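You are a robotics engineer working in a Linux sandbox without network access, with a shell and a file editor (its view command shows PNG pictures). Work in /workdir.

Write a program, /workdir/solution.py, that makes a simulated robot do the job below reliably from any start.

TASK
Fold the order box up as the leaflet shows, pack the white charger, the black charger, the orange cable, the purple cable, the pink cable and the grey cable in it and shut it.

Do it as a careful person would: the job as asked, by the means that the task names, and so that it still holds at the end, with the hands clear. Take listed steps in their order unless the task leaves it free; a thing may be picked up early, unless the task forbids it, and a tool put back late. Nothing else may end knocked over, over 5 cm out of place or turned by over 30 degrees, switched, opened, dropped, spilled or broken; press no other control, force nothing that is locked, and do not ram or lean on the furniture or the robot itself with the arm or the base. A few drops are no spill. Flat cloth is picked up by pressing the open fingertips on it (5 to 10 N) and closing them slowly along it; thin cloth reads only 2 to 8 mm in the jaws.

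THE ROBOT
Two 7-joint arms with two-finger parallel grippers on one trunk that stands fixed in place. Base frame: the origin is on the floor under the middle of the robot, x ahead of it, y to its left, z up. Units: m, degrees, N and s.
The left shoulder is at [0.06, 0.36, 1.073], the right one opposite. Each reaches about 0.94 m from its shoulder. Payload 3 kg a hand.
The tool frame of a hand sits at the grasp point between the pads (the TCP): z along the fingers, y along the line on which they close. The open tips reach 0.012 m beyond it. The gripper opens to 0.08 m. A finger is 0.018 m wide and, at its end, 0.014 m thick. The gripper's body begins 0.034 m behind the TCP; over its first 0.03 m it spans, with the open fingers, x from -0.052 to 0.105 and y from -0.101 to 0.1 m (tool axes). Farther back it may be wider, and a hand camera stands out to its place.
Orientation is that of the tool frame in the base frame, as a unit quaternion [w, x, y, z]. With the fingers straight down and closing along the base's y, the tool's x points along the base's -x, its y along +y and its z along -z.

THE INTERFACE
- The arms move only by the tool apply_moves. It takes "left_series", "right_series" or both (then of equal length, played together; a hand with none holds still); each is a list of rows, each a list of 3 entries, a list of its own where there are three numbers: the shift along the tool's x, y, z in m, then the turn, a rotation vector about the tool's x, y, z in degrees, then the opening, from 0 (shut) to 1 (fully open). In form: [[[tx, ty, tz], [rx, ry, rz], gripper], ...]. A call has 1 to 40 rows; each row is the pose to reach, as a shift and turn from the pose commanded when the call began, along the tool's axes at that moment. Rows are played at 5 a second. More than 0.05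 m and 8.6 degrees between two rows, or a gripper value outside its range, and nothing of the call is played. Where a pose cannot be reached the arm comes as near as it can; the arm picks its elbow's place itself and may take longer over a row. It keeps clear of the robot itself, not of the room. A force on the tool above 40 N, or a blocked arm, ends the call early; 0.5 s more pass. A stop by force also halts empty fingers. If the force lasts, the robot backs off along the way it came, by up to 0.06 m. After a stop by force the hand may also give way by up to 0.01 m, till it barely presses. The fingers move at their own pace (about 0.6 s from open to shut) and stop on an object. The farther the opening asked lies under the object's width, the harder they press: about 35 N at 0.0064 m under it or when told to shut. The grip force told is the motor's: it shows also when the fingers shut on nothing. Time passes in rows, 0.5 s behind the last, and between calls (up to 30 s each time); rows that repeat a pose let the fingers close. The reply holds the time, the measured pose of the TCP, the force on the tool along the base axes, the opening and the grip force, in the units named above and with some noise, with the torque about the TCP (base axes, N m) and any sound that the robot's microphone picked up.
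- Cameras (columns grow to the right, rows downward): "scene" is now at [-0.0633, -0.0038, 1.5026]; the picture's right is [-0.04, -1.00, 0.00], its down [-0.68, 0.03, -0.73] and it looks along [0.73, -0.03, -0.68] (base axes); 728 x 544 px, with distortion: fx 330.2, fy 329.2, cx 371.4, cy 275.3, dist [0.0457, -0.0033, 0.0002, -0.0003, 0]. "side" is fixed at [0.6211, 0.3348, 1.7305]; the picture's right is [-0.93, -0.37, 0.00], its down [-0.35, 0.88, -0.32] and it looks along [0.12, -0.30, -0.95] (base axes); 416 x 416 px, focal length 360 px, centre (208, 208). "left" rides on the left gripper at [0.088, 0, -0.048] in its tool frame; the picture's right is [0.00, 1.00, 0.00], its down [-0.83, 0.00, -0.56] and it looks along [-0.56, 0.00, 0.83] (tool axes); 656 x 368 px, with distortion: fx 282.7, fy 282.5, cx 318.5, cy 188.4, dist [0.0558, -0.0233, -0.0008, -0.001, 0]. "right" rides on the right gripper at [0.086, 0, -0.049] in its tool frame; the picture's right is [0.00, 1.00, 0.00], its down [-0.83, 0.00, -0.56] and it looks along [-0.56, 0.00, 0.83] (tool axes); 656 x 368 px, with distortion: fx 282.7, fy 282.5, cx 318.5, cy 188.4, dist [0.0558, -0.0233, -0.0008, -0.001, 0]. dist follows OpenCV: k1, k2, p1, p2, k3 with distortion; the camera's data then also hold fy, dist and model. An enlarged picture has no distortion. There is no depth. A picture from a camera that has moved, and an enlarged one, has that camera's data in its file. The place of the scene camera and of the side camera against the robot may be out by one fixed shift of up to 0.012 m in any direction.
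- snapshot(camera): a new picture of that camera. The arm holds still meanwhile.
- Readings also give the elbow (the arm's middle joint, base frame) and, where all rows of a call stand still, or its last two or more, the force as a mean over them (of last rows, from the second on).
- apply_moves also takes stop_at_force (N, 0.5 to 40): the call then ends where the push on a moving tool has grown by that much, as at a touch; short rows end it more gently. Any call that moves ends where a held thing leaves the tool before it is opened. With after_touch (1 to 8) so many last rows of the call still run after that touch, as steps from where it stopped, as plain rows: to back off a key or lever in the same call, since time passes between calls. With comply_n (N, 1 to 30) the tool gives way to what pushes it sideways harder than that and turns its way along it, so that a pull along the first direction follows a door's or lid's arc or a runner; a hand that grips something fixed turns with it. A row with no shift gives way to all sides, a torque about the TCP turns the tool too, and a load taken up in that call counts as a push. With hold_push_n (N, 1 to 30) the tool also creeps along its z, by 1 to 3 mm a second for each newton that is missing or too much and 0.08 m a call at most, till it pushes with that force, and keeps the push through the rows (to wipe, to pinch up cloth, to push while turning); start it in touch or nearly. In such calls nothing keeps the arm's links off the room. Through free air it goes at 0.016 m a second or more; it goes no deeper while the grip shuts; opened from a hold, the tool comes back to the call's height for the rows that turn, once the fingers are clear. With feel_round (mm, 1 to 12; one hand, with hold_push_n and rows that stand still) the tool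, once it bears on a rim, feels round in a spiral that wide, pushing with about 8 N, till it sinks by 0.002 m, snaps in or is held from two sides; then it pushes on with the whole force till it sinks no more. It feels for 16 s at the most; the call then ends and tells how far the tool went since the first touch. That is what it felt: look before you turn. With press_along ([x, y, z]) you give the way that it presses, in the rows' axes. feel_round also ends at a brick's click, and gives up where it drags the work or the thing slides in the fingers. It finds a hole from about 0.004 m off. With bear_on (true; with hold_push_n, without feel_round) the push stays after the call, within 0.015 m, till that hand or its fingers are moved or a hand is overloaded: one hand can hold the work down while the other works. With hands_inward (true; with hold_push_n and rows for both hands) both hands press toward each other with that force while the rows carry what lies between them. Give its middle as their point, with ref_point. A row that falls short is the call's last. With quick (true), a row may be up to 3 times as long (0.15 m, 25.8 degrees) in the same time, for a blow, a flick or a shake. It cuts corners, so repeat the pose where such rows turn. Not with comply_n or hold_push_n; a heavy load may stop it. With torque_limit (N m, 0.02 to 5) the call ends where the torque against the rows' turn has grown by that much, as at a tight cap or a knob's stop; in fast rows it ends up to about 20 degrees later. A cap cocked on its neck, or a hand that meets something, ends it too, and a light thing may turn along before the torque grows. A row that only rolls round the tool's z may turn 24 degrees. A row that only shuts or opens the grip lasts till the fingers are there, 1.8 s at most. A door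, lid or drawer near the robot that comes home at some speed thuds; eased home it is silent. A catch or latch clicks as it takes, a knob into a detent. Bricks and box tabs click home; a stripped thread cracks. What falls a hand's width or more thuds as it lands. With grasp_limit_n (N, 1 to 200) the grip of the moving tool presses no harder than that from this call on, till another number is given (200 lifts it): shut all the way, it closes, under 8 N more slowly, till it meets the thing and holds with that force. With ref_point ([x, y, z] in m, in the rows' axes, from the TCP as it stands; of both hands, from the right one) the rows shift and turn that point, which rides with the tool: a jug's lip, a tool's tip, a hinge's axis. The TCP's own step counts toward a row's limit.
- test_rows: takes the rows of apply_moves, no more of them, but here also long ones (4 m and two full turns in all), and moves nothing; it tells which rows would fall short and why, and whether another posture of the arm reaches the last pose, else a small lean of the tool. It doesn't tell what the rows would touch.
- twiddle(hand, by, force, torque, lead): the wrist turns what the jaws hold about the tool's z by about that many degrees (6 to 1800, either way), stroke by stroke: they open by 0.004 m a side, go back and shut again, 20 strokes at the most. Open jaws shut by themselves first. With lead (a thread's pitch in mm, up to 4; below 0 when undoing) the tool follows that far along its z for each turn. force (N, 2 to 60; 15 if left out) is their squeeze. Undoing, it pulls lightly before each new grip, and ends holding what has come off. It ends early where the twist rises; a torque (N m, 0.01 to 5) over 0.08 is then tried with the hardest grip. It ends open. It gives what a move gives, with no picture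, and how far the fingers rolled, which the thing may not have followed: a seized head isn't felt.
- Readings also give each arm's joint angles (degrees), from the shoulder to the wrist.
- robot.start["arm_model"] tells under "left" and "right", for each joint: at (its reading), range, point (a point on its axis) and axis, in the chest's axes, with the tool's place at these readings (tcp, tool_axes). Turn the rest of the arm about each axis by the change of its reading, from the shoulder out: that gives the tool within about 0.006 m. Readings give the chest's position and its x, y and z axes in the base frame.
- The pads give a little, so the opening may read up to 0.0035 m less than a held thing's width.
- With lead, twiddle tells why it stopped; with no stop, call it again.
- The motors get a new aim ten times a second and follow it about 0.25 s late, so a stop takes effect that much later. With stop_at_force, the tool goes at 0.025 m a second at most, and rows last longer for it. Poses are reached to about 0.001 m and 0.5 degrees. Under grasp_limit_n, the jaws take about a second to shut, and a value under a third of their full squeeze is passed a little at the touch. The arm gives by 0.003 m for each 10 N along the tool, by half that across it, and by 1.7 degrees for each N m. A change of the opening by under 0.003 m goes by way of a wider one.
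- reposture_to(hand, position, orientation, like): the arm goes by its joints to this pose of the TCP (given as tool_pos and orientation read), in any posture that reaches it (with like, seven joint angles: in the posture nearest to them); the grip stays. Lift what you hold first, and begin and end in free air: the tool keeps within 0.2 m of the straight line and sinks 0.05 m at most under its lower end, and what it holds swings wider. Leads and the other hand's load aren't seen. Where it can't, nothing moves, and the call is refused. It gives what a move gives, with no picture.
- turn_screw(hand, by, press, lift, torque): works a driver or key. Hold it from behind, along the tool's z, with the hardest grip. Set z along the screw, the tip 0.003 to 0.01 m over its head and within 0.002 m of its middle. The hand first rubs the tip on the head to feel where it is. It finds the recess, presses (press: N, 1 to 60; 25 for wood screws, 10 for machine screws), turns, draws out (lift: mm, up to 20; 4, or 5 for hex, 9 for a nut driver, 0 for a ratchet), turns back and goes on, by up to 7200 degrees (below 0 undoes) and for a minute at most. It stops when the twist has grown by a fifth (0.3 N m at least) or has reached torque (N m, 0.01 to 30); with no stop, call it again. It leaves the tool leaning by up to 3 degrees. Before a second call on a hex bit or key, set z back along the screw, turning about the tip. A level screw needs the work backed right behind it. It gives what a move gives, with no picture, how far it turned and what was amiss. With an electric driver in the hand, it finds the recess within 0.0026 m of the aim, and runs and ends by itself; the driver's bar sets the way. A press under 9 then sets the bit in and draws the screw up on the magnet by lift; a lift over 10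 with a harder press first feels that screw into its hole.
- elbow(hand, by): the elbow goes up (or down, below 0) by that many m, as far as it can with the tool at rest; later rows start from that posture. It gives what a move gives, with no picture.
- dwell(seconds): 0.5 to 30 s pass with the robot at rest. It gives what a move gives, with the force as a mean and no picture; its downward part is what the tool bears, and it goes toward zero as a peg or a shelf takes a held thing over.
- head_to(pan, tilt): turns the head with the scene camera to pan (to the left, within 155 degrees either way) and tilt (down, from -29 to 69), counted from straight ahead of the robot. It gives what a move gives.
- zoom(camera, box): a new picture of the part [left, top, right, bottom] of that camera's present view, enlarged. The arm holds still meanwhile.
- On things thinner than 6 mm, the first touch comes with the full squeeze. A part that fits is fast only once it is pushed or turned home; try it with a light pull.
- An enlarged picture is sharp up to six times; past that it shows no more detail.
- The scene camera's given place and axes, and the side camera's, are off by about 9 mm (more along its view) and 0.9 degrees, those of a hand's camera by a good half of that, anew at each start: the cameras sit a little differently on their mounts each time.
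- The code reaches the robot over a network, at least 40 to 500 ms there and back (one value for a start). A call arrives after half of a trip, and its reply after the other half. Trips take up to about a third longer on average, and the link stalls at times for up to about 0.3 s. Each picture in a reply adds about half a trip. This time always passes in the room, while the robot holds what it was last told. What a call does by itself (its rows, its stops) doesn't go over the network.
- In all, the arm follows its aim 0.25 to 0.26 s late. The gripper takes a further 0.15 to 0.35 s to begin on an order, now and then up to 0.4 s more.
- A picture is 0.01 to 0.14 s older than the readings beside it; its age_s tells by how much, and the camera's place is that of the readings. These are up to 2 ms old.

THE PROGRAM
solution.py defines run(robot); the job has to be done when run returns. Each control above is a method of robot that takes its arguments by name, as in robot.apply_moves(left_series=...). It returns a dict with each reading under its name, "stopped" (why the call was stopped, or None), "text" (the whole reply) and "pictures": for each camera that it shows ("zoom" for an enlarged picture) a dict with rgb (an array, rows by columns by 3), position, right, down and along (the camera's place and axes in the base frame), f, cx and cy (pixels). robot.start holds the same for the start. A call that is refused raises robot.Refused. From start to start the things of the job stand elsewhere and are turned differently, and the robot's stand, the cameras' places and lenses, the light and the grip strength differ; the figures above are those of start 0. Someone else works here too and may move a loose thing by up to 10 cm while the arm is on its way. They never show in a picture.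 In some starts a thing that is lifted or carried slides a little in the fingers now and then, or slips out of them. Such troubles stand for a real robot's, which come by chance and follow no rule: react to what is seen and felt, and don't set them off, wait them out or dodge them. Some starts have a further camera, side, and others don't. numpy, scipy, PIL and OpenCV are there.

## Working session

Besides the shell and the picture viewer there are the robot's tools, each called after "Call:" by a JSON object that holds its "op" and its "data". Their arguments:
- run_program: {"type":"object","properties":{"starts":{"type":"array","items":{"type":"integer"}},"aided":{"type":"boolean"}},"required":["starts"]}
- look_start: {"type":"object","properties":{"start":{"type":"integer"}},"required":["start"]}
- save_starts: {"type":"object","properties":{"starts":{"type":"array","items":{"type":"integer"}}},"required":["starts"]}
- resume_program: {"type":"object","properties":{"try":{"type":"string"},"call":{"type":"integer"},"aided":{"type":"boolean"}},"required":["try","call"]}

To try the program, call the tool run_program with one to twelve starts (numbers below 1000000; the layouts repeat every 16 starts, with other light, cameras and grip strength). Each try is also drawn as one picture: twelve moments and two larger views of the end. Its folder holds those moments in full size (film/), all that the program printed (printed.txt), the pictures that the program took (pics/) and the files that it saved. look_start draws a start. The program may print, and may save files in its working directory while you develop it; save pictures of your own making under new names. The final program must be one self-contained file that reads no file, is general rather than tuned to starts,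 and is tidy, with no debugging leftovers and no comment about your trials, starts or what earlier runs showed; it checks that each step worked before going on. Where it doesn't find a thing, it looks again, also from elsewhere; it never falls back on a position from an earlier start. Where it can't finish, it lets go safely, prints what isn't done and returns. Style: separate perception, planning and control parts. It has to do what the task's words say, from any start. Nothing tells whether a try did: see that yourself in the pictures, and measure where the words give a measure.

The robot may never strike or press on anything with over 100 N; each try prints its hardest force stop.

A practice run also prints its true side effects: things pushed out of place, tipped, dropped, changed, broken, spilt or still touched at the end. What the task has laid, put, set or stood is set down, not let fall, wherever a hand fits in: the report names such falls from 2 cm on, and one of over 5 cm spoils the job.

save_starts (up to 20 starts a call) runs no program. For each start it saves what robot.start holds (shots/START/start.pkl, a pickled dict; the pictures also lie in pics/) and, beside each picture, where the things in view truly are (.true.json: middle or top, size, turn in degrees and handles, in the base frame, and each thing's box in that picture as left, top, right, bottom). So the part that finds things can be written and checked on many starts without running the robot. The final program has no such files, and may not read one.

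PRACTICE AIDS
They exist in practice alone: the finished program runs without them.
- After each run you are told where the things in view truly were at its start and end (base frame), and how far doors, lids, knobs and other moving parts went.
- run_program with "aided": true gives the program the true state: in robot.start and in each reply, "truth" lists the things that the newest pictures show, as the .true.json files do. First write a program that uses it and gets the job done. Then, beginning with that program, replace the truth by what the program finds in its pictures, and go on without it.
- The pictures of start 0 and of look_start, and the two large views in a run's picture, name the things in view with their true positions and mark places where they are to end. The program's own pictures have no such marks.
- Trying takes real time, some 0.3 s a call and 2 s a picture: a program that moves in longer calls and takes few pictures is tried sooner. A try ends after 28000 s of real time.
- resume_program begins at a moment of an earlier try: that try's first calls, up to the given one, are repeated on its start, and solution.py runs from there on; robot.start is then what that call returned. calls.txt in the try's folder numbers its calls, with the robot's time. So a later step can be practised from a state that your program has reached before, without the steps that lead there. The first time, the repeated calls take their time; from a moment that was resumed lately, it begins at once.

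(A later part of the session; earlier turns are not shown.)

```bash
cd /workdir && cat src/c1_goods.py src/c2_folds.py
```

```text
# ======================================================================================
# Planning: reach, routes and grasps
# ======================================================================================

SHOULDERS = {"left": np.array([60.0, 360.0, 1073.0]), "right": np.array([60.0, -360.0, 1073.0])}
SIDE = {"left": 1, "right": -1}
CARRY = 32.0          # how high the goods are carried over the table
GRASP_Z = 5.0         # how high the finger tips are at a grasp
STORE_Y = -225.0      # to the right of this the goods are out of the way of the folding

Grasp = namedtuple("Grasp", "hand pose item width")


def bearing(hand, xy):
    return heading(np.asarray(xy)[:2] - SHOULDERS[hand][:2])


def twist(hand, pose):
    """How far the wrist is turned from the middle of its range, for a hand that points down."""
    return wrap(heading(-pose.R[:, 0]) - bearing(hand, pose.p) + 45 * SIDE[hand])


def reaches(hand, pose):
    along = pose.R[:, 2]
    span = pose.p - 207 * along - SHOULDERS[hand]
    aside = np.linalg.norm(span - (span @ along) * along)
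    return np.hypot(aside - 88, span @ along) < 712 and abs(twist(hand, pose)) < 152


def route(hand, start, goal, level):
    """Up to the level, across and down, turning the wrist the way that it can turn."""
    up, over = (shifted(pose, Z * max(level + TIP - pose.p[2], 0)) for pose in (start, goal))
    up = up._replace(p=np.r_[up.p[:2], max(up.p[2], min(over.p[2], up.p[2] + 60))])
    swing = (twist(hand, goal) + bearing(hand, goal.p)
             - twist(hand, start) - bearing(hand, start.p))
    halfway = between(up, over, 0.5)
    if abs(swing) > 120:
        halfway = halfway._replace(R=turn(Z, swing / 2) @ start.R)
    return [up, halfway, over, goal]


def parked(table, hand):
    return table.down(330, 620 * SIDE[hand], 300, gap=FULL_GAP)


def looking(table, hand, xy, yaw, z, ahead, radius=770.0):
    """A pose from which the hand's camera sees that place, `ahead` of the fingers."""
    shoulder = SHOULDERS[hand][:2]
    span = xy[:2] - ahead * towards(yaw) - shoulder
    span *= min(1.0, radius / np.linalg.norm(span))
    return table.down(*(shoulder + span), z, yaw, FULL_GAP)


def looking_at_item(table, grasp):
    """Sees the item at a slant, clear of the hand's shadow, and near to its grasp."""
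    xy, straight = grasp.item.xy, bearing(grasp.hand, grasp.item.xy)
    yaw = straight + np.clip(wrap(heading(-grasp.pose.R[:, 0]) - straight), -45, 45)
    if np.linalg.norm(xy - SHOULDERS[grasp.hand][:2]) > 800:
        yaw = straight
    return looking(table, grasp.hand, xy, yaw, 150, 75, radius=790.0)


def distances(points, outline):
    """How far the points lie outside the convex hull of the outline, at the least."""
    hull = cv2.convexHull(np.asarray(outline, np.float32))[:, 0].astype(float)
    edges = np.roll(hull, -1, axis=0) - hull
    normals = np.c_[edges[:, 1], -edges[:, 0]] / np.linalg.norm(edges, axis=1, keepdims=True)
    return np.max(points[:, :2] @ normals.T - np.sum(hull * normals, 1), axis=1)


def apart(a, b):
    return min(distances(a, b).min(), distances(b, a).min())


def hand_points(pose):
    """Points on the fingers, the body and the camera of a hand."""
    fingers = [(x, s * (pose.gap / 2 + out * (FINGER_THICK + back / 8)), back)
               for x in (-FINGER_HALF, 0, FINGER_HALF) for s in SIGNS for out in (0, 1)
               for back in (0, 10, 20)]
    body = [(x, y, back) for x in (-31, 31) for y in range(-100, 101, 25) for back in (47, 110)]
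    camera = [(x, y, 57) for x in (70, 105) for y in (-25, 25)]
    return pose.p + (np.array(fingers + body + camera) * [1, 1, -1] + Z * TIP) @ pose.R.T


def leeway(pose, table, things):
    """How much room the hand has. `things` are outlines, each with its height."""
    points = table.frame.from_base(hand_points(pose))
    room = min(np.min(table.clearance(points) + 0.25 * points[:, 2]) - 4, 2 * points[:, 2].min())
    for outline, height in things:
        if height > GRASP_Z:
            room = min(room, np.maximum(distances(points, outline), points[:, 2] - height).min())
    return room


def as_things(items):
    return [(item.outline(), item.kind.height) for item in items]


def grasp_options(item, table, upright):
    """Ways to grasp the item, each with its cost. Upright ones will do for packing.

    To reach farther the hand may lean, and the closing jaws may turn and pull the item.
    """
    kind = item.kind
    turns = (product(["right"], (0, 180), [0]) if upright
             else product(HANDS, (0, 90, 180, 270), (0, -22, 22)))
    for hand, quarter, skew in turns:
        yaw, lengthwise = item.yaw + quarter + skew, quarter % 180 > 0
        off = yaw - bearing(hand, item.xy)
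        ahead, aside = np.sign(cos(off)), -np.sign(sin(off))
        cost = 70 * (hand == "left") + 0.8 * abs(skew) + 0.03 * abs(wrap(off))
        middle, width = item.xy, kind.width
        leans, slides = product(range(0, 41, 5), (0, 6, 12)), (0, -4, 4, -9, 9)
        jaws = [(width + 22, 0), (width + 10, 0), (width + 34, 5), (width + 46, 14)]
        if upright:
            leans, slides, jaws = [(0, 0)], [0], jaws[:2]
        elif lengthwise and skew:
            continue
        elif lengthwise:
            middle = item.place([PRONGS / 2 * bool(kind.prongs), 0])
            width = kind.length + PRONGS * bool(kind.prongs)
            cost, slides, jaws = cost + (70 if kind.prongs else 25), [0], [(FULL_GAP, 0)]
        for (lean, roll), slide, (gap, pull) in product(leans, slides, jaws):
            z = GRASP_Z + (gap / 2 + FINGER_THICK) * sin(roll) + FINGER_HALF * sin(lean) / 2
            if z + width / 2 * sin(roll) < kind.height - 6:
                shift = -aside * pull * towards(yaw + 90)
                spot = (*(middle + shift + slide * towards(yaw)), yaw)
                yield (cost + lean + 3 * roll + abs(slide) + pull + 4 * (gap < width + 11), hand,
                       partial(leaning, table, spot, z, gap, roll * aside, -lean * ahead),
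                       Item(item.name, item.xy + shift, item.yaw + skew), width)


def leaning(table, spot, z, gap, roll, lean):
    return table.frame.moved(*spot).down(0, 0, z, 0, gap, roll, lean)


def plan_grasp(item, table, things, upright=False):
    """The best grasp of the item, or None."""
    best, chosen = np.inf, None
    for cost, hand, make_pose, held, width in sorted(grasp_options(item, table, upright),
                                                    key=lambda option: option[0]):
        if cost >= best:
            break
        pose = make_pose()
        room = leeway(pose, table, things) if reaches(hand, pose) else -1
        if room > 0 and cost + 6 * max(5 - room, 0) < best:
            best, chosen = cost + 6 * max(5 - room, 0), Grasp(hand, pose, held, width)
    return chosen


def carried(grasp, goal):
    """The pose of the hand that has brought the grasped item to the goal."""
    R = turn(Z, goal.yaw - grasp.item.yaw)
    return Pose(np.r_[goal.xy, 0] + R @ (grasp.pose.p - np.r_[grasp.item.xy, 0]),
                R @ grasp.pose.R, min(grasp.width + 14, FULL_GAP))


def plan_spot(grasp, table, things):
    """A free place for the grasped item from which it can be packed, or None."""
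    item, options = grasp.item, []
    for x, y, more in product(np.arange(table.edge + 50, 800, 14), np.arange(-500, 0, 12),
                              (0, -25, 25, -50, 50)):
        xy = np.array([x, y], float)
        goal = Item(item.name, xy, item.yaw + more + bearing(grasp.hand, xy)
                    - bearing(grasp.hand, item.xy))
        outside = y + 20 + 20 * abs(sin(goal.yaw)) > STORE_Y - 8
        options.append((np.linalg.norm(xy - item.xy) + 0.3 * abs(more) + 1000 * outside, goal))
    for _, goal in sorted(options, key=lambda option: option[0]):
        outline, pose = goal.outline(), carried(grasp, goal)
        if (outline[:, 0].min() > table.edge + 25 and table.clearance(outline).min() > 20
                and reaches(grasp.hand, pose)
                and np.linalg.norm(goal.xy - SHOULDERS["right"][:2]) < 770
                and all(apart(outline, other) > 24 for other, _ in things)
                and leeway(pose, table, things) > 4 and plan_grasp(goal, table, things, True)):
            return goal
    return None


def footprint(box):
    """The box as outlines with heights."""
    placed = box.placements()
    corners = [raised(PANELS[name].outline, CARD) @ placed[name][0].T + placed[name][1]
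               for name in PANELS]
    square = 2.0 * np.array(list(product(SIGNS, SIGNS)))
    return [((c[:, None, :2] + square).reshape(-1, 2), c[:, 2].max() - box.frame.origin[2])
            for c in corners]


def swept(box, goal):
    """What the box passes over on its way to the goal."""
    steps = [footprint(box._replace(frame=box.frame.blend(goal, share)))
             for share in np.linspace(0, 1, 5)]
    return [(np.concatenate([outline for outline, _ in panel]), panel[0][1])
            for panel in zip(*steps)]


SLOTS = {"white charger": (0, -37), "black charger": (0, 42), "orange cable": (-49, -37),
         "purple cable": (49, -37), "pink cable": (-49, 42), "grey cable": (49, 42)}


def packed(frame, grasp):
    """Where the grasped item is to lie in the box, and the hand's pose for that."""
    x, y = SLOTS[grasp.item.name]
    yaw = frame.yaw - 90 + grasp.item.yaw - heading(-grasp.pose.R[:, 0])
    if grasp.item.kind.prongs:
        y -= PRONGS / 2 * sin(yaw - frame.yaw)
    pose = frame.down(x, y, GRASP_Z + CARD, -90, grasp.width + 6, about_y=-5 * np.sign(x))
    return Item(grasp.item.name, frame.to_base([x, y, 0])[:2], yaw), pose


# ======================================================================================
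# Planning: the folds. Each function gives way points for a box in that frame.
# Card keeps about half of the angle that it was bent to, so most folds go beyond their aim.
# ======================================================================================

ON_TABLE = -0.7    # a finger tip that is to catch the edge of flat card


def together(poses):
    """Turns a list of poses for both hands into a path for each hand."""
    return {hand: [pair[hand] for pair in poses] for hand in HANDS}


def folding_place(table):
    return table.frame.moved(table.edge + 92, 45, 18)


def packing_place(table):
    """Here the lid reaches over the table's edge, so that it can be pinched."""
    return table.frame.moved(table.edge + 103, 45, 70)


def at_ends(frame, z, out=0.0):
    """Shut fingers that clamp the flat blank between the flap's end and an ear's end."""
    ends = {"left": (-50, 341.2), "right": (-112, -143.1)}
    return {hand: frame.down(ends[hand][0], ends[hand][1] + side * out, z, -90 * side,
                             about_x=6 * side, edge=(0, -side * FINGER_HALF))
            for hand, side in SIDE.items()}


def pressing(frame, hand, z):
    """Open finger tips on the flat lid (left hand) or front (right hand)."""
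    side = SIDE[hand]
    return frame.down(0.3 * min(z - CARD, 0), {"left": 190, "right": -165}[hand], z, -90 * side,
                      70, about_x=-10 * side, edge=(0, FINGER_HALF * side))


def at_sides(frame, points, y=0.0, stagger=0.0):
    """Both hands against the two sides; a point is x, z and the lean towards the middle."""
    return {hand: [frame.down(side * x, y + side * stagger, z, -90 - 90 * side, FULL_GAP,
                              about_y=-side * lean, edge=(-side * FINGER_HALF, 0))
                   for x, z, lean in points] for hand, side in SIDE.items()}


def lift_sides(frame):
    """Squeezes the blank from both edges while lifting, so that the sides buckle up."""
    points = [(142, ON_TABLE, 6), (140, ON_TABLE, 6)] + [(138, ON_TABLE, 6)] * 3
    points += [(138, 15, 6)] * 2 + [(x, 153 - x, 6) for x in (136, 134, 132, 130, 130)]
    points += [(HALF_X + 45 * cos(a), 45 * sin(a), 0) for a in (45, 60, 72, 84, 84)]
    return at_sides(frame, points + [(150, 45, 0)], y=20)


def crease_sides(frame, angle):
    """Pushes the half raised sides from outside, up and far over."""
    def point(a):
        if a <= 90:
            return HALF_X + 45 * cos(a) + 1.5 * sin(a), min(40, 43 * sin(a)), -10
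        return (HALF_X + 40 * cos(a) + 1.5 * sin(a), 1.5 + 40 * sin(a) - 1.5 * cos(a),
                -10 - min(a - 90, 40) / 2)

    angles = [*np.linspace(20, angle, 13), angle, angle, *np.linspace(angle, 70, 7)]
    return at_sides(frame, [(160, 45, -5), (160, 14, -5), (160, 14, -5)]
                    + [point(a) for a in angles] + [(125, 40, -10)], stagger=35)


def fold_ear(frame, sx, sy):
    """Sweeps the ear inward, then pinches it against its side."""
    yaw = -90 * sy

    def sweep(angle, z=16, out=0):
        along = np.array([-sx * sin(angle), sy * cos(angle)])
        normal = np.array([sx * cos(angle), sy * sin(angle)])
        x, y = (sx * 93, sy * EAR_Y) + 10.4 * along + (FINGER_HALF + 1.5 + out) * normal
        return frame.down(x, y, z, yaw + sx * sy * (angle - 90), 46, about_y=-out / 4 * (sx > 0))

    def jaws(inner, outer, y, z=16):
        return frame.down(sx * (inner + outer) / 2, sy * (EAR_Y + y), z, yaw, outer - inner)

    return ([sweep(15, 70, 32), sweep(15, 16, 32), sweep(20, 16, 6)]
            + [sweep(a) for a in np.linspace(28, 90, 9)]
            + [sweep(90), jaws(60, 100, -8)] + [jaws(68, 95, -26)] * 3 + [jaws(83, 93, -36)] * 7
            + [jaws(66, 96, -26)] * 2 + [jaws(56, 102, -10), jaws(56, 106, 22)]
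            + [jaws(56, 106, 22), jaws(56, 106, 22, 70)])


def bridge(frame):
    """The shut left hand on the base; its body then holds both sides upright."""
    return [frame.down(x, y, z, -90) for x, y, z in
            [(0, 78, 70), (0, 78, 25), (-0.5, 82, 6), (-1, 74, 1), (-2, 75, -7)]]


def behind_front(frame, y, z, lean=0.0, gap=0.0):
    return frame.down(0, y, z, gap=gap, about_x=lean, edge=(0, gap / 2 + FINGER_THICK))


def crease_rim(frame):
    """Pushes against the front's edge while lifting it, so that it kinks at the rim."""
    arc = [(3, 101.5, -3), (6, 101.5, 0), (9, 101.5, 5), (12, 101.3, 12), (15, 101, 20),
           (18, 100.5, 25), (22, 99.5, 30), (26, 98, 32), (30, 95, 33), (35, 90, 35),
           (40, 86, 35), (45, 82, 35), (50, 82, 35), (55, 82, 35), (60, 82, 35), (60, 82, 35)]
    return ([behind_front(frame, y, ON_TABLE, -5) for y in (-193, -190.5, -188, -188, -188)]
            + [behind_front(frame, -HALF_Y - radius * cos(a), radius * sin(a) + ON_TABLE, lean)
               for a, radius, lean in arc])


def astride_front(frame, inside, outside, z, lean=0.0):
    gap = (inside - outside) / cos(lean)
    return frame.down(0, inside, z, gap=gap, about_x=lean, edge=(0, gap / 2))


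def roll_front(frame):
    """Raises the front against the ears and rolls its inner wall over them."""
    def under(wall, rim, lean, gap):
        y, z = WALL * towards(wall) + 35 * towards(wall + rim) + 1.5 * towards(wall + rim - 90)
        return behind_front(frame, -HALF_Y - y, 1.5 + z, lean, gap)

    return ([behind_front(frame, -180, 12, 0, 30), behind_front(frame, -165, 24, 5, 30),
             under(0, 75, 12, 30), under(0, 75, 12, 30)]
            + [under(a, 75 - a / 18, 15, 30 + a / 6) for a in [*range(5, 91, 5), 90]]
            + [astride_front(frame, *at) for at in
               [(-52, -94, 62, 15), (-48, -90, 53, 15), (-51, -89, 39, 15), (-61, -89, 27, 10),
                (-71, -89, 23, 5)] for _ in range(3)])


def holding_front(frame, gap, z=22.0):
    return frame.down(-40, -83, z, gap=gap, about_y=-15)


def along_lid(angle):
    return np.array([0, cos(angle), sin(angle)])


def on_lid(back, lid, along, off=0.0):
    """A point of the lid's middle line, `off` before its inner face."""
    return ((0, HALF_Y, CARD / 2) + WALL * along_lid(back) + along * along_lid(back + lid)
            + off * along_lid(back + lid + 90))


def at_flap(frame, back, lid, flap, gap, out=0.0):
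    onward = along_lid(back + lid + flap)
    along = -X * cos(35) - onward * sin(35)
    return frame.aimed(on_lid(back, lid, LID_LENGTH) + 21 * onward + 58 * X - along * out,
                       along, onward, gap)


def crease_back_and_flap(frame, back):
    """With the flap pinched: raises the back wall, lets it sink halfway and bends the flap."""
    folds = [(a, a / 30, 0) for a in np.arange(90, back, -5)[::-1]] + [(90, 3, 0)] * 2
    folds += [(a, 3, 0) for a in range(85, 49, -5)] + [(50, 3, a) for a in range(7, 120, 7)]
    folds += [(50, 3, 119)] * 3 + [(48, 1, a) for a in range(112, 60, -7)]
    return [at_flap(frame, *fold, 0) for fold in folds]


def at_wing(box, hand, angle, gap, out=0.0):
    back, lid = box.folds["back"], box.folds["lid"]
    outward = SIDE[hand] * X * cos(angle) + along_lid(back + lid + 90) * sin(angle)
    tips = on_lid(back, lid, 100) + SIDE[hand] * LID_HALF * X + outward * (22 + out)
    return box.frame.aimed(tips, -outward, along_lid(back + lid), gap)


def clamping(frame, points):
    """Level hands against both wings; a point is back, lid, x, the box's slide and `off`."""
    return {hand: [frame.aimed(on_lid(back, lid, 118, off) + (side * x, slide, 0), -side * X,
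                               along_lid(back + lid - 80), 0)
                   for back, lid, x, slide, off in points] for hand, side in SIDE.items()}


def swing_lid(box):
    """Carries the clamped lid up and over, till its wings are inside the walls."""
    back, lid = box.folds["back"], box.folds["lid"]
    points = [(back + (90 - back) * share, lid + (10 - lid) * share, 83, -10 * share, 22)
              for share in np.linspace(0, 1, 13)]
    points += [(90, a, 83, max(-10 - 0.7 * (a - 10), -40), 22) for a in range(11, 69, 3)]
    return clamping(box.frame, points)


def on_top(frame, slope, y=0.0, z=0.0):
    """The left hand with one finger behind the box and one on the lid."""
    z += WALL + CARD + 71 * sin(slope) / cos(slope) - FULL_GAP * sin(25)
    return frame.down(0, 88 + y, z, -180, FULL_GAP, about_x=-25, edge=(0, FULL_GAP / 2))


def before_flap(frame, y, z):
    return frame.down(-25, y, z, 90, about_x=8, about_y=-28, edge=(-FINGER_THICK, FINGER_HALF))


def shoehorn(frame, slope):
    """Bends the flap back till its edge is over the inside of the front wall."""
    y, z = HALF_Y - LID_LENGTH * cos(slope), WALL + CARD / 2 + LID_LENGTH * sin(slope)
    return [before_flap(frame, y - FLAP_LENGTH * cos(a) + 1, z - FLAP_LENGTH * sin(a) - 11)
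            for a in range(40, 81, 5)]
```

```bash
cd /workdir && cat src/d_control.py src/e_job.py
```

```text
# ======================================================================================
# Control
# ======================================================================================

class Stopped(Failed):
    """A move ended before its last row."""


class Slipped(Stopped):
    """What was carried has left the fingers."""


class Arms:
    """Plays absolute way points on the robot and keeps track of what it was told."""

    ROWS_A_CALL = 40

    def __init__(self, robot):
        self.robot = robot
        self.reply = robot.start
        self.told = {hand: self.pose(hand) for hand in HANDS}
        self.heard = []

    def pose(self, hand):
        w, x, y, z = self.reply[hand + "_orientation"]
        return Pose(np.array(self.reply[hand + "_tool_pos"]) * 1000,
                    Rotation.from_quat([x, y, z, w]).as_matrix(), self.gap(hand))

    def gap(self, hand):
        return float(np.clip(self.reply[hand + "_finger_gap"] * 1000, 0, FULL_GAP))

    def force(self, hand):
        return np.array(self.reply.get(hand + "_mean force", self.reply[hand + "_force"]))

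    def joints(self, hand):
        return np.array(self.reply[hand + "_joint angles"])

    def call(self, control, **arguments):
        reply = getattr(self.robot, control)(**arguments)
        if "left_tool_pos" in reply:
            self.reply = reply
        self.heard += [line for line in reply["text"].split("\n") if line.startswith("heard")]
        return reply

    def reposture(self, hand, pose, like):
        x, y, z, w = Rotation.from_matrix(pose.R).as_quat()
        try:
            reply = self.call("reposture_to", hand=hand, position=(pose.p / 1000).tolist(),
                              orientation=[float(v) for v in (w, x, y, z)],
                              like=[float(v) for v in like])
        except self.robot.Refused as refusal:
            raise Stopped(str(refusal)) from refusal
        if reply["stopped"]:
            self._adopt_measured(HANDS)
            raise Stopped(reply["stopped"])
        self.told[hand] = pose._replace(gap=self.told[hand].gap)

    def move(self, step=40.0, swing=8.0, settle=0, carrying=False, **arguments):
        """Moves through the way points given as `left` and `right`.

        A row is at most `step` mm and `swing` degrees long, and `settle` rows stand
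        still at the end. The robot also stops where card springs out from between the
        fingers; unless something is being carried, the move then goes on.
        """
        paths = {hand: list(arguments.pop(hand)) for hand in HANDS if hand in arguments}
        if not paths:
            return
        rows = self._rows(paths, step, swing)
        rows += [rows[-1]] * settle
        aims = dict(self.told)
        restarts = 0
        while rows:
            part = rows[:self.ROWS_A_CALL]
            series = {hand + "_series": [self._relative(hand, row[hand]) for row in part]
                      for hand in part[0]}
            reply = self.call("apply_moves", **series, **arguments)
            self.told.update(part[-1])
            if reply["stopped"]:
                self._adopt_measured(HANDS)
                row = re.search(r"row (\d+).*left the tool", reply["stopped"])
                restarts += 1
                if carrying and row:
                    raise Slipped(reply["stopped"])
                if not row or restarts > 8:
                    raise Stopped(reply["stopped"])
                rest = rows[min(int(row.group(1)), len(rows)) - 1:]
                rows = self._rows({hand: [r.get(hand, aims[hand]) for r in rest]
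                                   for hand in HANDS}, 1.5 * step, 8.4)
            elif "out of reach" in reply["text"]:
                self._adopt_measured(part[0])
                raise Stopped("a pose is out of reach")
            else:
                rows = rows[len(part):]

    def grip(self, settle=3, **arguments):
        """Sets the opening of the hands given as `left` and `right`."""
        for hand in HANDS:
            if hand in arguments:
                arguments[hand] = [self.told[hand]._replace(gap=arguments[hand])]
        self.move(settle=settle, **arguments)

    def _rows(self, paths, step, swing):
        step = min(step, 48.0)
        count = max(len(path) for path in paths.values())
        now = {hand: self.told[hand] for hand in paths}
        rows = []
        for i in range(count):
            goal = {hand: path[min(i, len(path) - 1)] for hand, path in paths.items()}
            pieces = int(np.ceil(max(
                max(np.linalg.norm(goal[hand].p - now[hand].p) / step,
                    np.linalg.norm(turn_vector(now[hand].R.T @ goal[hand].R)) / swing, 0.5)
                for hand in paths)))
            rows += [{hand: between(now[hand], goal[hand], (k + 1) / pieces) for hand in paths}
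                     for k in range(pieces)]
            now = goal
        return rows

    def _relative(self, hand, pose):
        told = self.told[hand]
        return [(told.R.T @ (pose.p - told.p) / 1000).tolist(),
                turn_vector(told.R.T @ pose.R).tolist(),
                float(np.clip(pose.gap / FULL_GAP, 0, 1))]

    def _adopt_measured(self, hands):
        for hand in hands:
            self.told[hand] = self.pose(hand)._replace(gap=self.told[hand].gap)


class Workplace:
    """What is known of the things on the table, and the moves that all steps share."""

    PARKED = (-15, -33, -27, 150, -16, 61, -30)
    GOODS_AREA = (540, 1000), (-560, 220)
    WORK_AREA = (470, 1080), (-560, 620)

    def __init__(self, robot):
        self.arms = Arms(robot)
        self.eyes = Eyes(self.arms.call)
        self.box = Box(Frame(700, 100, self.eyes.height), {})
        self.items = {}
        self.table = None

    @property
    def top(self):
        return Frame(0, 0, self.eyes.height)

    def travel(self, level=90.0, **goals):
        self.arms.move(settle=1, **{
            hand: route(hand, self.arms.told[hand], goal, self.eyes.height + level)
            for hand, goal in goals.items()})

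    def park(self, *hands):
        for hand in hands:
            pose = self.arms.told[hand]
            if pose.R[2, 2] > -0.6:
                back = shifted(pose, -40 * pose.R[:, 2])
                self.arms.move(**{hand: [back, shifted(back, Z * max(
                    self.eyes.height + 250 - back.p[2], 0))]})
                self.arms.reposture(hand, parked(self.top, hand), self.PARKED)
        self.travel(level=200, **{hand: parked(self.top, hand) for hand in hands})

    def feel(self, hand, pose, force=8.0):
        """Moves to the pose or to the first touch. Tells how far from the pose that was."""
        try:
            self.arms.move(step=4, settle=1, carrying=True, stop_at_force=force, **{hand: [pose]})
        except Slipped:
            raise
        except Stopped:
            return float(np.linalg.norm(self.arms.pose(hand).p - pose.p))
        return 0.0

    def see_box(self, cameras=HANDS, hinges=(), reach=14.0):
        """Measures the box's place and the named hinges."""
        views = [self.eyes.zoom_box(self.box) if camera == "scene" else self.eyes.snap(camera)
                 for camera in cameras]
        box, share = fit_box(views, self.box, reach=reach)
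        if hinges:
            for name in hinges:
                box = scan_fold(views, box, name, range(0, 121, 8))
            box, share = fit_box(views, box, hinges, reach=10)
        if share < 0.45:
            raise Failed("the box is not as it should be")
        self.box = box
        return views

    def find_box(self):
        view = self.eyes.zoom_table(*self.WORK_AREA)
        box = search_box(view, self.box, self.box.frame.yaw + np.arange(-72, 73, 4))
        self.box, share = fit_box([view], box, height=self.table is None, reach=16)
        if share < 0.35:
            raise Failed("the box is not to be seen")
        return view

    def find_goods(self, names):
        view = self.eyes.zoom_table(*self.GOODS_AREA)
        found = find_items(view, names, self.eyes.height, *self.GOODS_AREA)
        self.items = {name: item for name, (item, _) in found.items()}
        return view

    def things_beside(self, name):
        return as_things(item for item in self.items.values() if item.name != name)

    def survey(self):
        """Finds everything, and measures the table and the cameras against the flat blank."""
        self.park(*HANDS)
        scene = self.find_box()
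        first, views = self.box.frame, []
        for hand, side in SIDE.items():
            for yaw, y in ((-10, 150), (50, 60), (110, 40)):
                spot = first.to_base([0, side * y, 0])
                self.travel(**{hand: looking(self.top, hand, spot, -side * yaw, 190, 60, 750)})
                views.append(self.eyes.snap(hand))
            if hand == "left":
                self.measure_table()
            self.park(hand)
        for view in views:
            self.eyes.balance(view)
        box, _ = fit_box(views, Box(Frame(*first.xy, self.eyes.height, first.yaw), {}), reach=40)
        for reach in (18, 10):
            box, share = fit_box(views, box, cameras=HANDS, reach=reach)
        if share < 0.75:
            raise Failed("the blank could not be measured")
        self.box = box
        scene.mount_at(scene.mount + np.r_[scene.axes @ (box.frame.origin - first.origin), 0, 0, 0])
        self.eyes.adopt(views + [scene])
        close = self.eyes.zoom_box(box)
        fit_box([scene, close], box, cameras=("scene",), place=False, reach=10)
        self.eyes.adopt([scene])
        view = self.find_goods(GOODS)
        self.table = Table([scene, view], box, self.items.values())

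    def measure_table(self):
        frame = self.box.frame
        spot = looking(self.top, "left", frame.to_base([0, 40, 0]), -45, 0, 0, 740)._replace(gap=0)
        spot = shifted(spot, Z * (frame.origin[2] - self.eyes.height))
        self.travel(left=shifted(spot, 55 * Z))
        if not self.feel("left", shifted(spot, -90 * Z), force=4):
            raise Failed("the table was not felt")
        self.arms.move(left=[shifted(self.arms.told["left"], -3 * Z)], settle=2)
        self.eyes.height = self.arms.pose("left").p[2] - TIP - CARD


class Packer:
    """Moves the chargers and the cables."""

    def __init__(self, place):
        self.place, self.arms, self.eyes = place, place.arms, place.eyes
        self.packed = {}

    def grasp_for(self, name, upright=False):
        place = self.place
        return plan_grasp(place.items[name], place.table,
                          place.things_beside(name) + footprint(place.box), upright)

    def pick(self, name, upright=False):
        """Looks at the item from near by, and lifts it."""
        place, looked = self.place, None
        for _ in range(4):
            grasp = self.grasp_for(name, upright)
            if grasp is None:
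                raise Failed(f"the {name} cannot be grasped")
            hand, xy = grasp.hand, place.items[name].xy
            if looked and looked[0] == hand and np.linalg.norm(xy - looked[1]) < 20:
                break
            place.park(*(other for other in HANDS if other != hand
                         and not np.allclose(self.arms.told[other].p, parked(place.top, other).p, atol=30)))
            place.travel(**{hand: looking_at_item(place.top, grasp)})
            found = find_items(self.eyes.snap(hand), [name], self.eyes.height,
                               xy[0] + [-40, 40], xy[1] + [-40, 40])
            if name not in found:
                raise Failed(f"the {name} is not where it was")
            place.items[name], looked = found[name][0], (hand, xy)
        above, here = shifted(grasp.pose, CARRY * Z), self.arms.told[hand]
        turned = above._replace(p=here.p)
        self.arms.move(**{hand: route(hand, here, turned, 0) + [shifted(above, 30 * Z), above]})
        if place.feel(hand, grasp.pose) > 5:
            raise Failed(f"the fingers met something above the {name}")
        self.arms.grip(**{hand: 0})
        self.arms.move(carrying=True, step=12, **{hand: [above._replace(gap=0)]})
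        if abs(self.arms.gap(hand) - grasp.width) > (4 if upright else grasp.width - 12):
            self.set_down(hand, grasp.pose)
            raise Failed(f"the {name} is not held well")
        return grasp

    def set_down(self, hand, pose):
        """Lowers what is held till it stands, lets go of it and draws the fingers out."""
        early = self.place.feel(hand, shifted(pose._replace(gap=0), -Z), force=5)
        self.arms.grip(**{hand: max(pose.gap, self.arms.gap(hand) + 5)})
        here = self.arms.told[hand]
        self.arms.move(step=15, **{hand: [shifted(here, -70 * here.R[:, 2])]})
        return early

    def put_aside(self, name, taken):
        place = self.place
        grasp = self.pick(name)
        goal = plan_spot(grasp, place.table, place.things_beside(name) + taken) or grasp.item
        pose = carried(grasp, goal)
        self.arms.move(carrying=True, step=25, settle=1,
                       **{grasp.hand: [shifted(pose._replace(gap=0), CARRY * Z)]})
        self.set_down(grasp.hand, pose)
        place.items[name] = goal

    def make_room(self, goal):
        """Moves the goods out of the way of the box, to where they are easy to take."""
        place = self.place
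        for _ in range(2 * len(GOODS)):
            taken = swept(place.box, goal)
            stray = [item for item in place.items.values()
                     if item.outline()[:, 1].max() > STORE_Y
                     or min(apart(item.outline(), outline) for outline, _ in taken) < 8
                     or not self.grasp_for(item.name, upright=True)]
            stray.sort(key=lambda item: np.linalg.norm(item.xy - SHOULDERS["right"][:2]))
            name = next((item.name for item in stray if self.grasp_for(item.name)), None)
            if name is None:
                return
            self.put_aside(name, taken)

    def pack(self, name):
        place = self.place
        grasp = self.pick(name, upright=True)
        frame = place.box.frame
        item, pose = packed(frame, grasp)
        x, y, _ = frame.from_base(pose.p)
        self.arms.move(carrying=True, step=25, settle=1, right=route(
            "right", self.arms.told["right"], frame.down(-190, y, GRASP_Z + CARRY, -90), 0))
        shut = pose._replace(gap=0)
        self.arms.move(carrying=True, step=25, right=[
            frame.down(-140, y, 72, -90), shifted(shut, 64 * Z), shifted(shut, 64 * Z)])
        self.set_down("right", pose)
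        self.packed[name] = item
        del place.items[name]
        self.eyes.snap("right")


class Folder:
    """Folds the box."""

    SIDES = [("side", sx) for sx in SIGNS]
    WINGS = [("wing", sx) for sx in SIGNS]

    def __init__(self, place):
        self.place, self.arms = place, place.arms

    @property
    def frame(self):
        return self.place.box.frame

    def expect(self, folds):
        self.place.box = self.place.box.folded(folds)

    def slide_blank(self):
        """Slides the blank to where both hands reach all of it."""
        place, arms, goal = self.place, self.arms, folding_place(self.place.table)
        for _ in range(4):
            if self.frame.near(goal, 12, 4):
                return
            place.travel(**at_ends(self.frame, 110, 8))
            place.see_box()
            start = self.frame
            arms.move(step=25, **together([at_ends(start, 12, 8)]))
            arms.move(step=4, settle=2, **together([at_ends(start, ON_TABLE, out)
                                                    for out in (8, 8, 2, 0, -2)]))
            arms.move(step=10, swing=2.5, settle=1, **together(
                [at_ends(start.blend(goal, share), ON_TABLE, -2) for share in np.linspace(0, 1, 9)]))
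            arms.move(step=3, **together([at_ends(goal, 0, 4), at_ends(goal, 8, 8)]))
            arms.move(step=25, settle=1, **together([at_ends(goal, 110, 8)]))
            place.box = place.box._replace(frame=goal)
            place.see_box(reach=30)
        raise Failed("the blank does not slide to its place")

    def raise_sides(self):
        place, arms = self.place, self.arms
        place.travel(**{hand: path[0] for hand, path in
                        at_sides(self.frame, [(148, 80, 6)], y=20).items()})
        place.see_box()
        arms.move(step=20, **at_sides(self.frame, [(148, 12, 6)], y=20))
        arms.move(step=4, settle=1, **at_sides(self.frame, [(148, ON_TABLE, 6)], y=20))
        arms.move(step=3, **lift_sides(self.frame))
        arms.move(step=9, **crease_sides(self.frame, 167))
        self.expect(both("side", 82))
        self.look_from_ends(self.SIDES)
        self.require(self.SIDES, 70, "the sides do not stand")

    def look_from_ends(self, hinges=()):
        self.place.travel(level=80, **{hand: pressing(self.frame, hand, 100) for hand in HANDS})
        return self.place.see_box(hinges=hinges, reach=25)

    def require(self, hinges, least, trouble):
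        if min(self.place.box.folds.get(name, 0.0) for name in hinges) < least:
            raise Failed(trouble)

    def fold_ears(self):
        place, arms = self.place, self.arms
        for sy, holder, hand in ((-1, "left", "right"), (1, "right", "left")):
            arms.move(step=25, **{holder: [pressing(self.frame, holder, 12)]})
            arms.move(step=4, settle=1, **{holder: [pressing(self.frame, holder, -2.5)]})
            for sx in SIGNS:
                path = fold_ear(self.frame, sx, sy)
                arms.move(settle=1, **{hand: path[:1]})
                arms.move(step=9, swing=8.4, **{hand: path[1:]})
                self.expect({("ear", sx, sy): 92})
            arms.move(step=4, **{holder: [pressing(self.frame, holder, 8)]})
            self.look_from_ends(self.SIDES + [("ear", sx, sy) for sx in SIGNS])

    def fold_front(self):
        place, arms = self.place, self.arms
        frame = self.frame
        arms.move(left=bridge(frame)[:2], right=[behind_front(frame, -197, 70, -5),
                                                 behind_front(frame, -197, 12, -5)])
        arms.move(step=3, settle=2, left=bridge(frame)[2:],
                  right=[behind_front(frame, -196, ON_TABLE, -5)])
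        self.expect(both("side", 88))
        arms.move(**{"right": crease_rim(frame)})
        arms.move(step=12, settle=1, right=[behind_front(frame, -150, 75, 25), behind_front(frame, -195, 70, 0, 30)])
        self.expect({"rim": 34, "inner": 3})
        place.eyes.snap("right")
        arms.move(step=20, settle=1, right=[behind_front(frame, -195, 12, 0, 30)])
        arms.move(step=6, right=roll_front(frame))
        arms.move(left=[bridge(frame)[0], frame.down(0, 130, 70, -90, FULL_GAP, about_x=-25)])
        arms.move(step=4, settle=2, right=[astride_front(frame, -67, -89, 27),
                                           astride_front(frame, -65, -89, 18)])
        arms.move(step=4, settle=5, right=[frame.down(0, -82, 18)])
        arms.grip(right=0, settle=4, grasp_limit_n=9)
        for z in (10, 6, 2, -2, -5):
            arms.move(step=4, settle=2, right=[frame.down(0, -82, z)])
        arms.grip(right=24, grasp_limit_n=200)
        arms.move(step=10, right=[frame.down(0, -83, 18, gap=24), frame.down(0, -83, 80, gap=24)])
        self.expect({"front": 90, "rim": 90, "inner": 90, **both("side", 89)})
        place.see_box()

    def turn_tray(self):
        place, arms, goal = self.place, self.arms, packing_place(self.place.table)
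        place.park("left")
        place.travel(level=75, right=holding_front(self.frame, 30, 75))
        start = self.frame
        arms.move(step=12, settle=1, right=[holding_front(start, 30)])
        arms.grip(right=0)
        arms.move(step=15, swing=4, settle=2, right=[holding_front(start.blend(goal, share), 0, 23)
                                                     for share in np.linspace(0.1, 1, 10)])
        place.box = place.box._replace(frame=goal)
        place.see_box(["scene"])

    def crease_lid(self):
        place, arms, frame = self.place, self.arms, self.frame
        ready = at_flap(frame, 0, 0, 0, 50, 50)
        arms.reposture("left", shifted(ready, 150 * Z), (-30, 40, 20, 145, 91, 76, -100))
        arms.move(step=25, settle=1, left=[ready, at_flap(frame, 0, 0, 0, 50)])
        arms.grip(left=0)
        arms.move(left=crease_back_and_flap(frame, 0))
        arms.move(left=[at_flap(frame, 48, 1, 63, 24)] * 4 + [at_flap(frame, 48, 1, 63, 24, 110)])
        arms.grip(right=30)
        arms.move(right=[holding_front(frame, 30, 90), frame.down(-200, -20, 200, gap=60)])
        self.expect({"back": 29, "lid": 5, "flap": 60})
        place.see_box(["scene"], ["back", "flap"])

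    def crease_wings(self):
        place, arms, box = self.place, self.arms, self.place.box
        arms.reposture("right", shifted(at_wing(box, "right", 0, 60, 100), 100 * Z),
                       (-4, 31, 8, 139, 92, 85, -32))
        arms.move(left=[arms.told["left"]._replace(p=box.frame.to_base([230, 230, 180])),
                        at_wing(box, "left", 0, 60, 70)], right=[at_wing(box, "right", 0, 60, 70)], settle=1)
        place.see_box([*HANDS, "scene"], ["back", "lid", "flap"])
        box = place.box
        arms.move(step=25, settle=1, **{hand: [at_wing(box, hand, 0, 60)] for hand in HANDS})
        arms.grip(left=0, right=0, settle=4)
        for hand in HANDS:
            path = [(a, 0) for a in [*range(7, 106, 7), 105, 105, *range(98, 55, -7)]]
            path += [(56, 24)] * 4 + [(56, 24, 50), (30, 24, 70), (0, 0, 70)]
            arms.move(step=30, **{hand: [at_wing(box, hand, *at) for at in path]})
        self.expect(both("wing", 52))
        place.park(*HANDS)
        place.see_box(["scene"], ["back", "flap"] + self.WINGS)

    def swing_lid(self):
        place, arms = self.place, self.arms
        place.park(*HANDS)
        place.see_box(["scene"], ["back"])
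        back, lid = (place.box.folds[name] for name in ("back", "lid"))
        ready = clamping(self.frame, [(back, lid, 200, 0, 22)])
        for hand, like in (("left", (-47, 53, 31, 113, 38, 88, -100)),
                           ("right", (0, 33, 19, 154, 126, 85, -120))):
            arms.reposture(hand, shifted(ready[hand][0], 100 * Z), like)
        arms.move(settle=1, **ready)
        place.see_box([*HANDS, "scene"], ["back", "lid"] + self.WINGS)
        back, lid = (place.box.folds[name] for name in ("back", "lid"))
        frame = self.frame
        arms.move(step=25, **clamping(frame, [(back, lid, 125, 0, 14)]))
        arms.move(step=5, settle=3, **clamping(frame, [
            (back, lid, 103, 0, 14), (back, lid, 88, 0, 22), (back, lid, 83, 0, 22)]))
        arms.move(step=12, settle=3, **swing_lid(place.box))
        arms.move(step=10, **clamping(frame, [(90, 68, x, -40, 22) for x in (95, 130, 190)]))
        place.box = Box(frame.moved(0, -39), place.box.folds).folded(
            {"back": 90, "lid": 67, **both("wing", 87)})
        place.see_box([*HANDS, "scene"], ["lid"])

    def tuck_flap(self):
        place, arms, frame = self.place, self.arms, self.frame
        arms.move(**{hand: [Pose(frame.to_base([190 * side, 20, 250]), arms.told[hand].R, gap)]
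                     for (hand, side), gap in zip(SIDE.items(), (FULL_GAP, 0))})
        arms.reposture("left", on_top(frame, 23, 10, 170), (-15, 16, 43, 125, -36, 22, -54))
        arms.reposture("right", before_flap(frame, 0, 0)._replace(p=frame.to_base([-180, -120, 250])),
                       (-5, 28, 17, 97, 26, 51, -164))
        arms.move(settle=1, left=[on_top(frame, 23, 40, 80)], right=[before_flap(frame, -135, 130)])
        place.see_box([*HANDS], ["lid"])
        frame = self.frame
        arms.move(step=25, left=[on_top(frame, 23, 6, 40), on_top(frame, 23, 6, 10)],
                  right=[before_flap(frame, -118, 72)])
        arms.move(step=4, settle=2, left=[on_top(frame, 20.5, 2)])
        arms.move(step=4, settle=2, right=shoehorn(frame, 20.5))
        for slope in (17, 14, 10):
            arms.move(step=4, settle=2, left=[on_top(frame, slope, 0, -1)])
        arms.move(settle=1, right=[before_flap(frame, -110, 62), before_flap(frame, -130, 100)])
        place.eyes.snap("right")
        for z in (3, -3, -8):
            arms.move(step=4, settle=2, left=[on_top(frame, 0, -1, z)])
        arms.move(step=25, left=[on_top(frame, 0, 5, 10), on_top(frame, 0, 30, 100)])
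        self.expect({"lid": 90, "flap": 90})
        place.see_box(hinges=["lid"])
        place.park(*HANDS)
        place.see_box(["scene"], hinges=["lid"])


def run(robot):
    place = Workplace(robot)
    packer, folder = Packer(place), Folder(place)
    steps = [place.survey, lambda: packer.make_room(folding_place(place.table)), folder.slide_blank,
             folder.raise_sides, folder.fold_ears, folder.fold_front, folder.turn_tray,
             folder.crease_lid, folder.crease_wings, *[partial(packer.pack, name) for name in GOODS],
             folder.swing_lid, folder.tuck_flap]
    for step in steps:
        step()
```

```bash
cd /workdir && cat dev/dbg.py dev/mk dev/ed.py dev/lg dev/vf.py dev/vw.py
```

```text
import builtins, pickle, time
np.set_printoptions(precision=2,suppress=True,linewidth=220)
def log(*a):
    with open('log.txt','a') as f: builtins.print(*a,file=f)
SH={'left side':'LS','right side':'RS','left front ear':'LFE','right front ear':'RFE','left back ear':'LBE','right back ear':'RBE','front wall':'FW','wall top':'WT','inner wall':'IW','back wall':'BW','lid':'LID','left lid wing':'LW','right lid wing':'RW','lid flap':'FL'}
TRUTH={}
def note_truth(r):
    for t in r.get('truth') or []: TRUTH[t['name'].replace('order box ','')]=t
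_call=Arms.call
COUNT=[0]
def dbg_call(self,control,**a):
    import sys
    r=_call(self,control,**a); note_truth(r); COUNT[0]+=1
    f=sys._getframe(1); names=[]
    while f is not None and len(names)<1:
        n=f.f_code.co_name
        if n not in('move','grip','call','reposture','snap','zoom','zoom_box','zoom_table','travel','feel','see_box','<listcomp>','<lambda>','run','<module>'): names.append(f'{n}:{f.f_lineno}')
        f=f.f_back
    t={x['name'].replace('order box ',''):x for x in r.get('truth') or []}
    s=' '.join(f"{SH[n]}={t[n]['now']:.0f}" for n in SH if n in t and abs(t[n]['now'])>1.5)
    bx=TRUTH.get('order box'); hs=''
    B=Frame(bx['centre'][0]*1000,bx['centre'][1]*1000,740,bx['yaw']) if bx else Frame(0,0,740)
    if control in('snapshot','zoom'):
        key='zoom' if control=='zoom' else a['camera']
        p=dict(r['pictures'][key]); p['rgb']=cv2.imencode('.png',p['rgb'])[1]
        pickle.dump(dict(pic=p,camera=a['camera'],reply={k:v for k,v in self.reply.items() if k not in('pictures','truth','arm_model')},truth=dict(TRUTH),fresh=list(t),where=names),open(f"v{COUNT[0]:03d}_{a['camera']}.pkl",'wb'))
        hs=a['camera']
    else:
        for h in HANDS:
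            F=self.force(h)
            if h+'_series' in a or a.get('hand')==h or np.linalg.norm(F)>2.5:
                hs+=f" {h[0]}:{','.join(f'{v:.0f}' for v in B.from_base(self.pose(h).p))} F{','.join(f'{v:.0f}' for v in B.R.T@F+0.0)} g{self.gap(h):.1f}"
                if control=='reposture_to' or JOINTS: hs+=' J'+','.join(f'{v:.0f}' for v in self.joints(h))
    box=f"B{B.xy[0]:.0f},{B.xy[1]:.0f},{B.yaw:.0f}"+(f" tilt{bx['tilt']}" if bx['tilt'] else '') if 'order box' in t else ''
    log(f"{COUNT[0]} t{self.reply['time_s']:.0f} {'<'.join(names)} {box} {s} |{hs}".replace('-0,','0,').replace('-0 ','0 '))
    extra=[l for l in r['text'].split('\n') if not l.startswith(('left_','right_','chest','head','time','left joints allow','stops so far','right joints allow'))]
    if extra and control not in('snapshot','zoom'): log('    !!',[e[:220] for e in extra])
    return r
JOINTS=False
Arms.call=dbg_call
NM={('side',1):'right side',('side',-1):'left side',('wing',1):'right lid wing',('wing',-1):'left lid wing','back':'back wall','lid':'lid','flap':'lid flap','front':'front wall','rim':'wall top','inner':'inner wall',('ear',1,1):'right back ear',('ear',-1,1):'left back ear',('ear',1,-1):'right front ear',('ear',-1,-1):'left front ear'}
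_fit=fit_box
def fit_box(views,box,hinges=(),*a,**k):
    b,q=_fit(views,box,hinges,*a,**k); t=TRUTH.get('order box'); e=''
    if t: e=f"err {((b.frame.xy-np.array(t['centre'][:2])*1000)@b.frame.R[:2,:2]).round(1)} {b.frame.yaw-t['yaw']:.1f}"
    log(f"    FIT {'+'.join(v.camera[0] for v in views)} q{q:.2f} {b.frame.origin.round(1)} {b.frame.yaw:.1f} {e}",' '.join(f"{SH[NM[h]]}:{b.folds[h]:.0f}/{TRUTH.get(NM[h],{}).get('now',-999):.0f}" for h in hinges))
    pickle.dump(dict(o=b.frame.origin,yaw=b.frame.yaw,folds=b.folds,prior=(box.frame.origin,box.frame.yaw,box.folds)),open(f'fit{COUNT[0]:03d}.pk','wb'))
    return b,q
_find=find_items
def find_items(view,names,*a,**k):
    f=_find(view,names,*a,**k); s=''
    for n in names:
        if n not in f: s+=f' {n[:3]}:MISS'; continue
        it,sc=f[n]; t=TRUTH.get(n)
        s+=f' {n[:3]}:{sc:.2f}'+(f"{(it.xy+8.5*towards(it.yaw)*(it.kind is CHARGER)-np.array(t['centre'][:2])*1000).round()}{wrap(it.yaw-t['yaw'],360 if it.kind is CHARGER else 180):.0f}" if t else f'{it.xy.round()}')
    log('    ITEMS',s); return f
_view=Eyes._view
def dbg_view(self,camera,picture):
    pickle.dump(dict(self.mounts,height=self.height),open('cal.pk','wb')); return _view(self,camera,picture)
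Eyes._view=dbg_view
_run=run
def run(robot):
    note_truth(robot.start)
    try: _run(robot)
    except Exception as e:
        import traceback; log('CRASH',traceback.format_exc()[-500:]); builtins.print('CRASH',str(e)[:80])
#!/bin/bash
cd /workdir; cat src/*.py > solution.py; [ "$1" = final ] || { cat dev/dbg.py >> solution.py; [ -n "$1" ] && cat dev/$1.py >> solution.py; }; python3 -m py_compile solution.py; rm -rf __pycache__; python3 -m pyflakes solution.py 2>/dev/null | grep -v redefinition | head
def sub(f,old,new):
    p='/workdir/src/'+[n for n in __import__('os').listdir('/workdir/src') if n.startswith(f)][0]; s=open(p).read()
    assert s.count(old)==1,(s.count(old),old); open(p,'w').write(s.replace(old,new))
def cut(f,a,b,new):
    p='/workdir/src/'+[n for n in __import__('os').listdir('/workdir/src') if n.startswith(f)][0]; s=open(p).read()
    assert s.count(a)==1,(s.count(a),a); i=s.index(a); j=s.index(b,i+1) if b else len(s); open(p,'w').write(s[:i]+new+s[j:])
#!/bin/bash
# lg START [regex of lines] : log of the latest run of that start
d=$(ls -d /workdir/runs/*_start$1 | tail -1)
sed -E 's/\.0\b//g; s/, /,/g; s/  +/ /g; s/\[ /[/g; s/; the commanded pose is now the measured one//; s/\(the readings are from after the stop\)//' $d/log.txt | grep -E "${2:-.}"
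# vf.py START cols scale N... : draws the logged fits ending at those call numbers
exec(open('/workdir/dev/off.py').read())
def rundir(s): return sorted(glob.glob(f'/workdir/runs/*_start{s}'))[-1] if '_' not in str(s) else '/workdir/runs/'+s
def fitviews(run,n):
    c=pickle.load(open(run+'/cal.pk','rb')); V=[]
    k=n
    while glob.glob(f'{run}/v{k:03d}_*') and (k==n or not glob.glob(f'{run}/fit{k:03d}*')):
        f=glob.glob(f'{run}/v{k:03d}_*')[0]; V.insert(0,load(f,c[f.split('_')[-1][:-4]],c['height'])); k-=1
    d=pickle.load(open(f'{run}/fit{n:03d}.pk','rb'))
    return V,Box(Frame(*d['o'],d['yaw']),d['folds']),Box(Frame(*d['prior'][0],d['prior'][1]),d['prior'][2])
if __name__=='__main__' and len(sys.argv)>4:
    ims=[]
    for n in sys.argv[4:]:
        V,b,_=fitviews(rundir(sys.argv[1]),int(n))
        for v in V:
            im=draw(v,b); im=cv2.resize(im,None,fx=368/im.shape[0],fy=368/im.shape[0],interpolation=cv2.INTER_AREA); cv2.putText(im,f'{n} {v.camera}',(3,20),0,0.7,(0,255,255),2); ims.append(im)
    mont(ims,int(sys.argv[2]),scale=float(sys.argv[3]))
import sys,pickle,cv2,numpy as np
out,cols,scale=sys.argv[1],int(sys.argv[2]),float(sys.argv[3]); ims=[]
for f in sys.argv[4:]:
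    d=pickle.load(open(f,'rb')); im=cv2.imdecode(d['pic']['rgb'],1)[:,:,::-1].copy()
    im=cv2.resize(im,None,fx=scale,fy=scale,interpolation=cv2.INTER_AREA)
    cv2.putText(im,f.split('/')[-2][4:]+' '+f.split('/')[-1][:-4],(3,14),0,0.5,(0,255,255),1); ims.append(im)
rows=[]
W=max(i.shape[1] for i in ims)
for k in range(0,len(ims),cols):
    H=max(i.shape[0] for i in ims[k:k+cols]); r=np.zeros((H,W*cols,3),np.uint8)
    for j,i in enumerate(ims[k:k+cols]): r[:i.shape[0],j*W:j*W+i.shape[1]]=i
    rows.append(r)
cv2.imwrite(out,np.vstack(rows))
```

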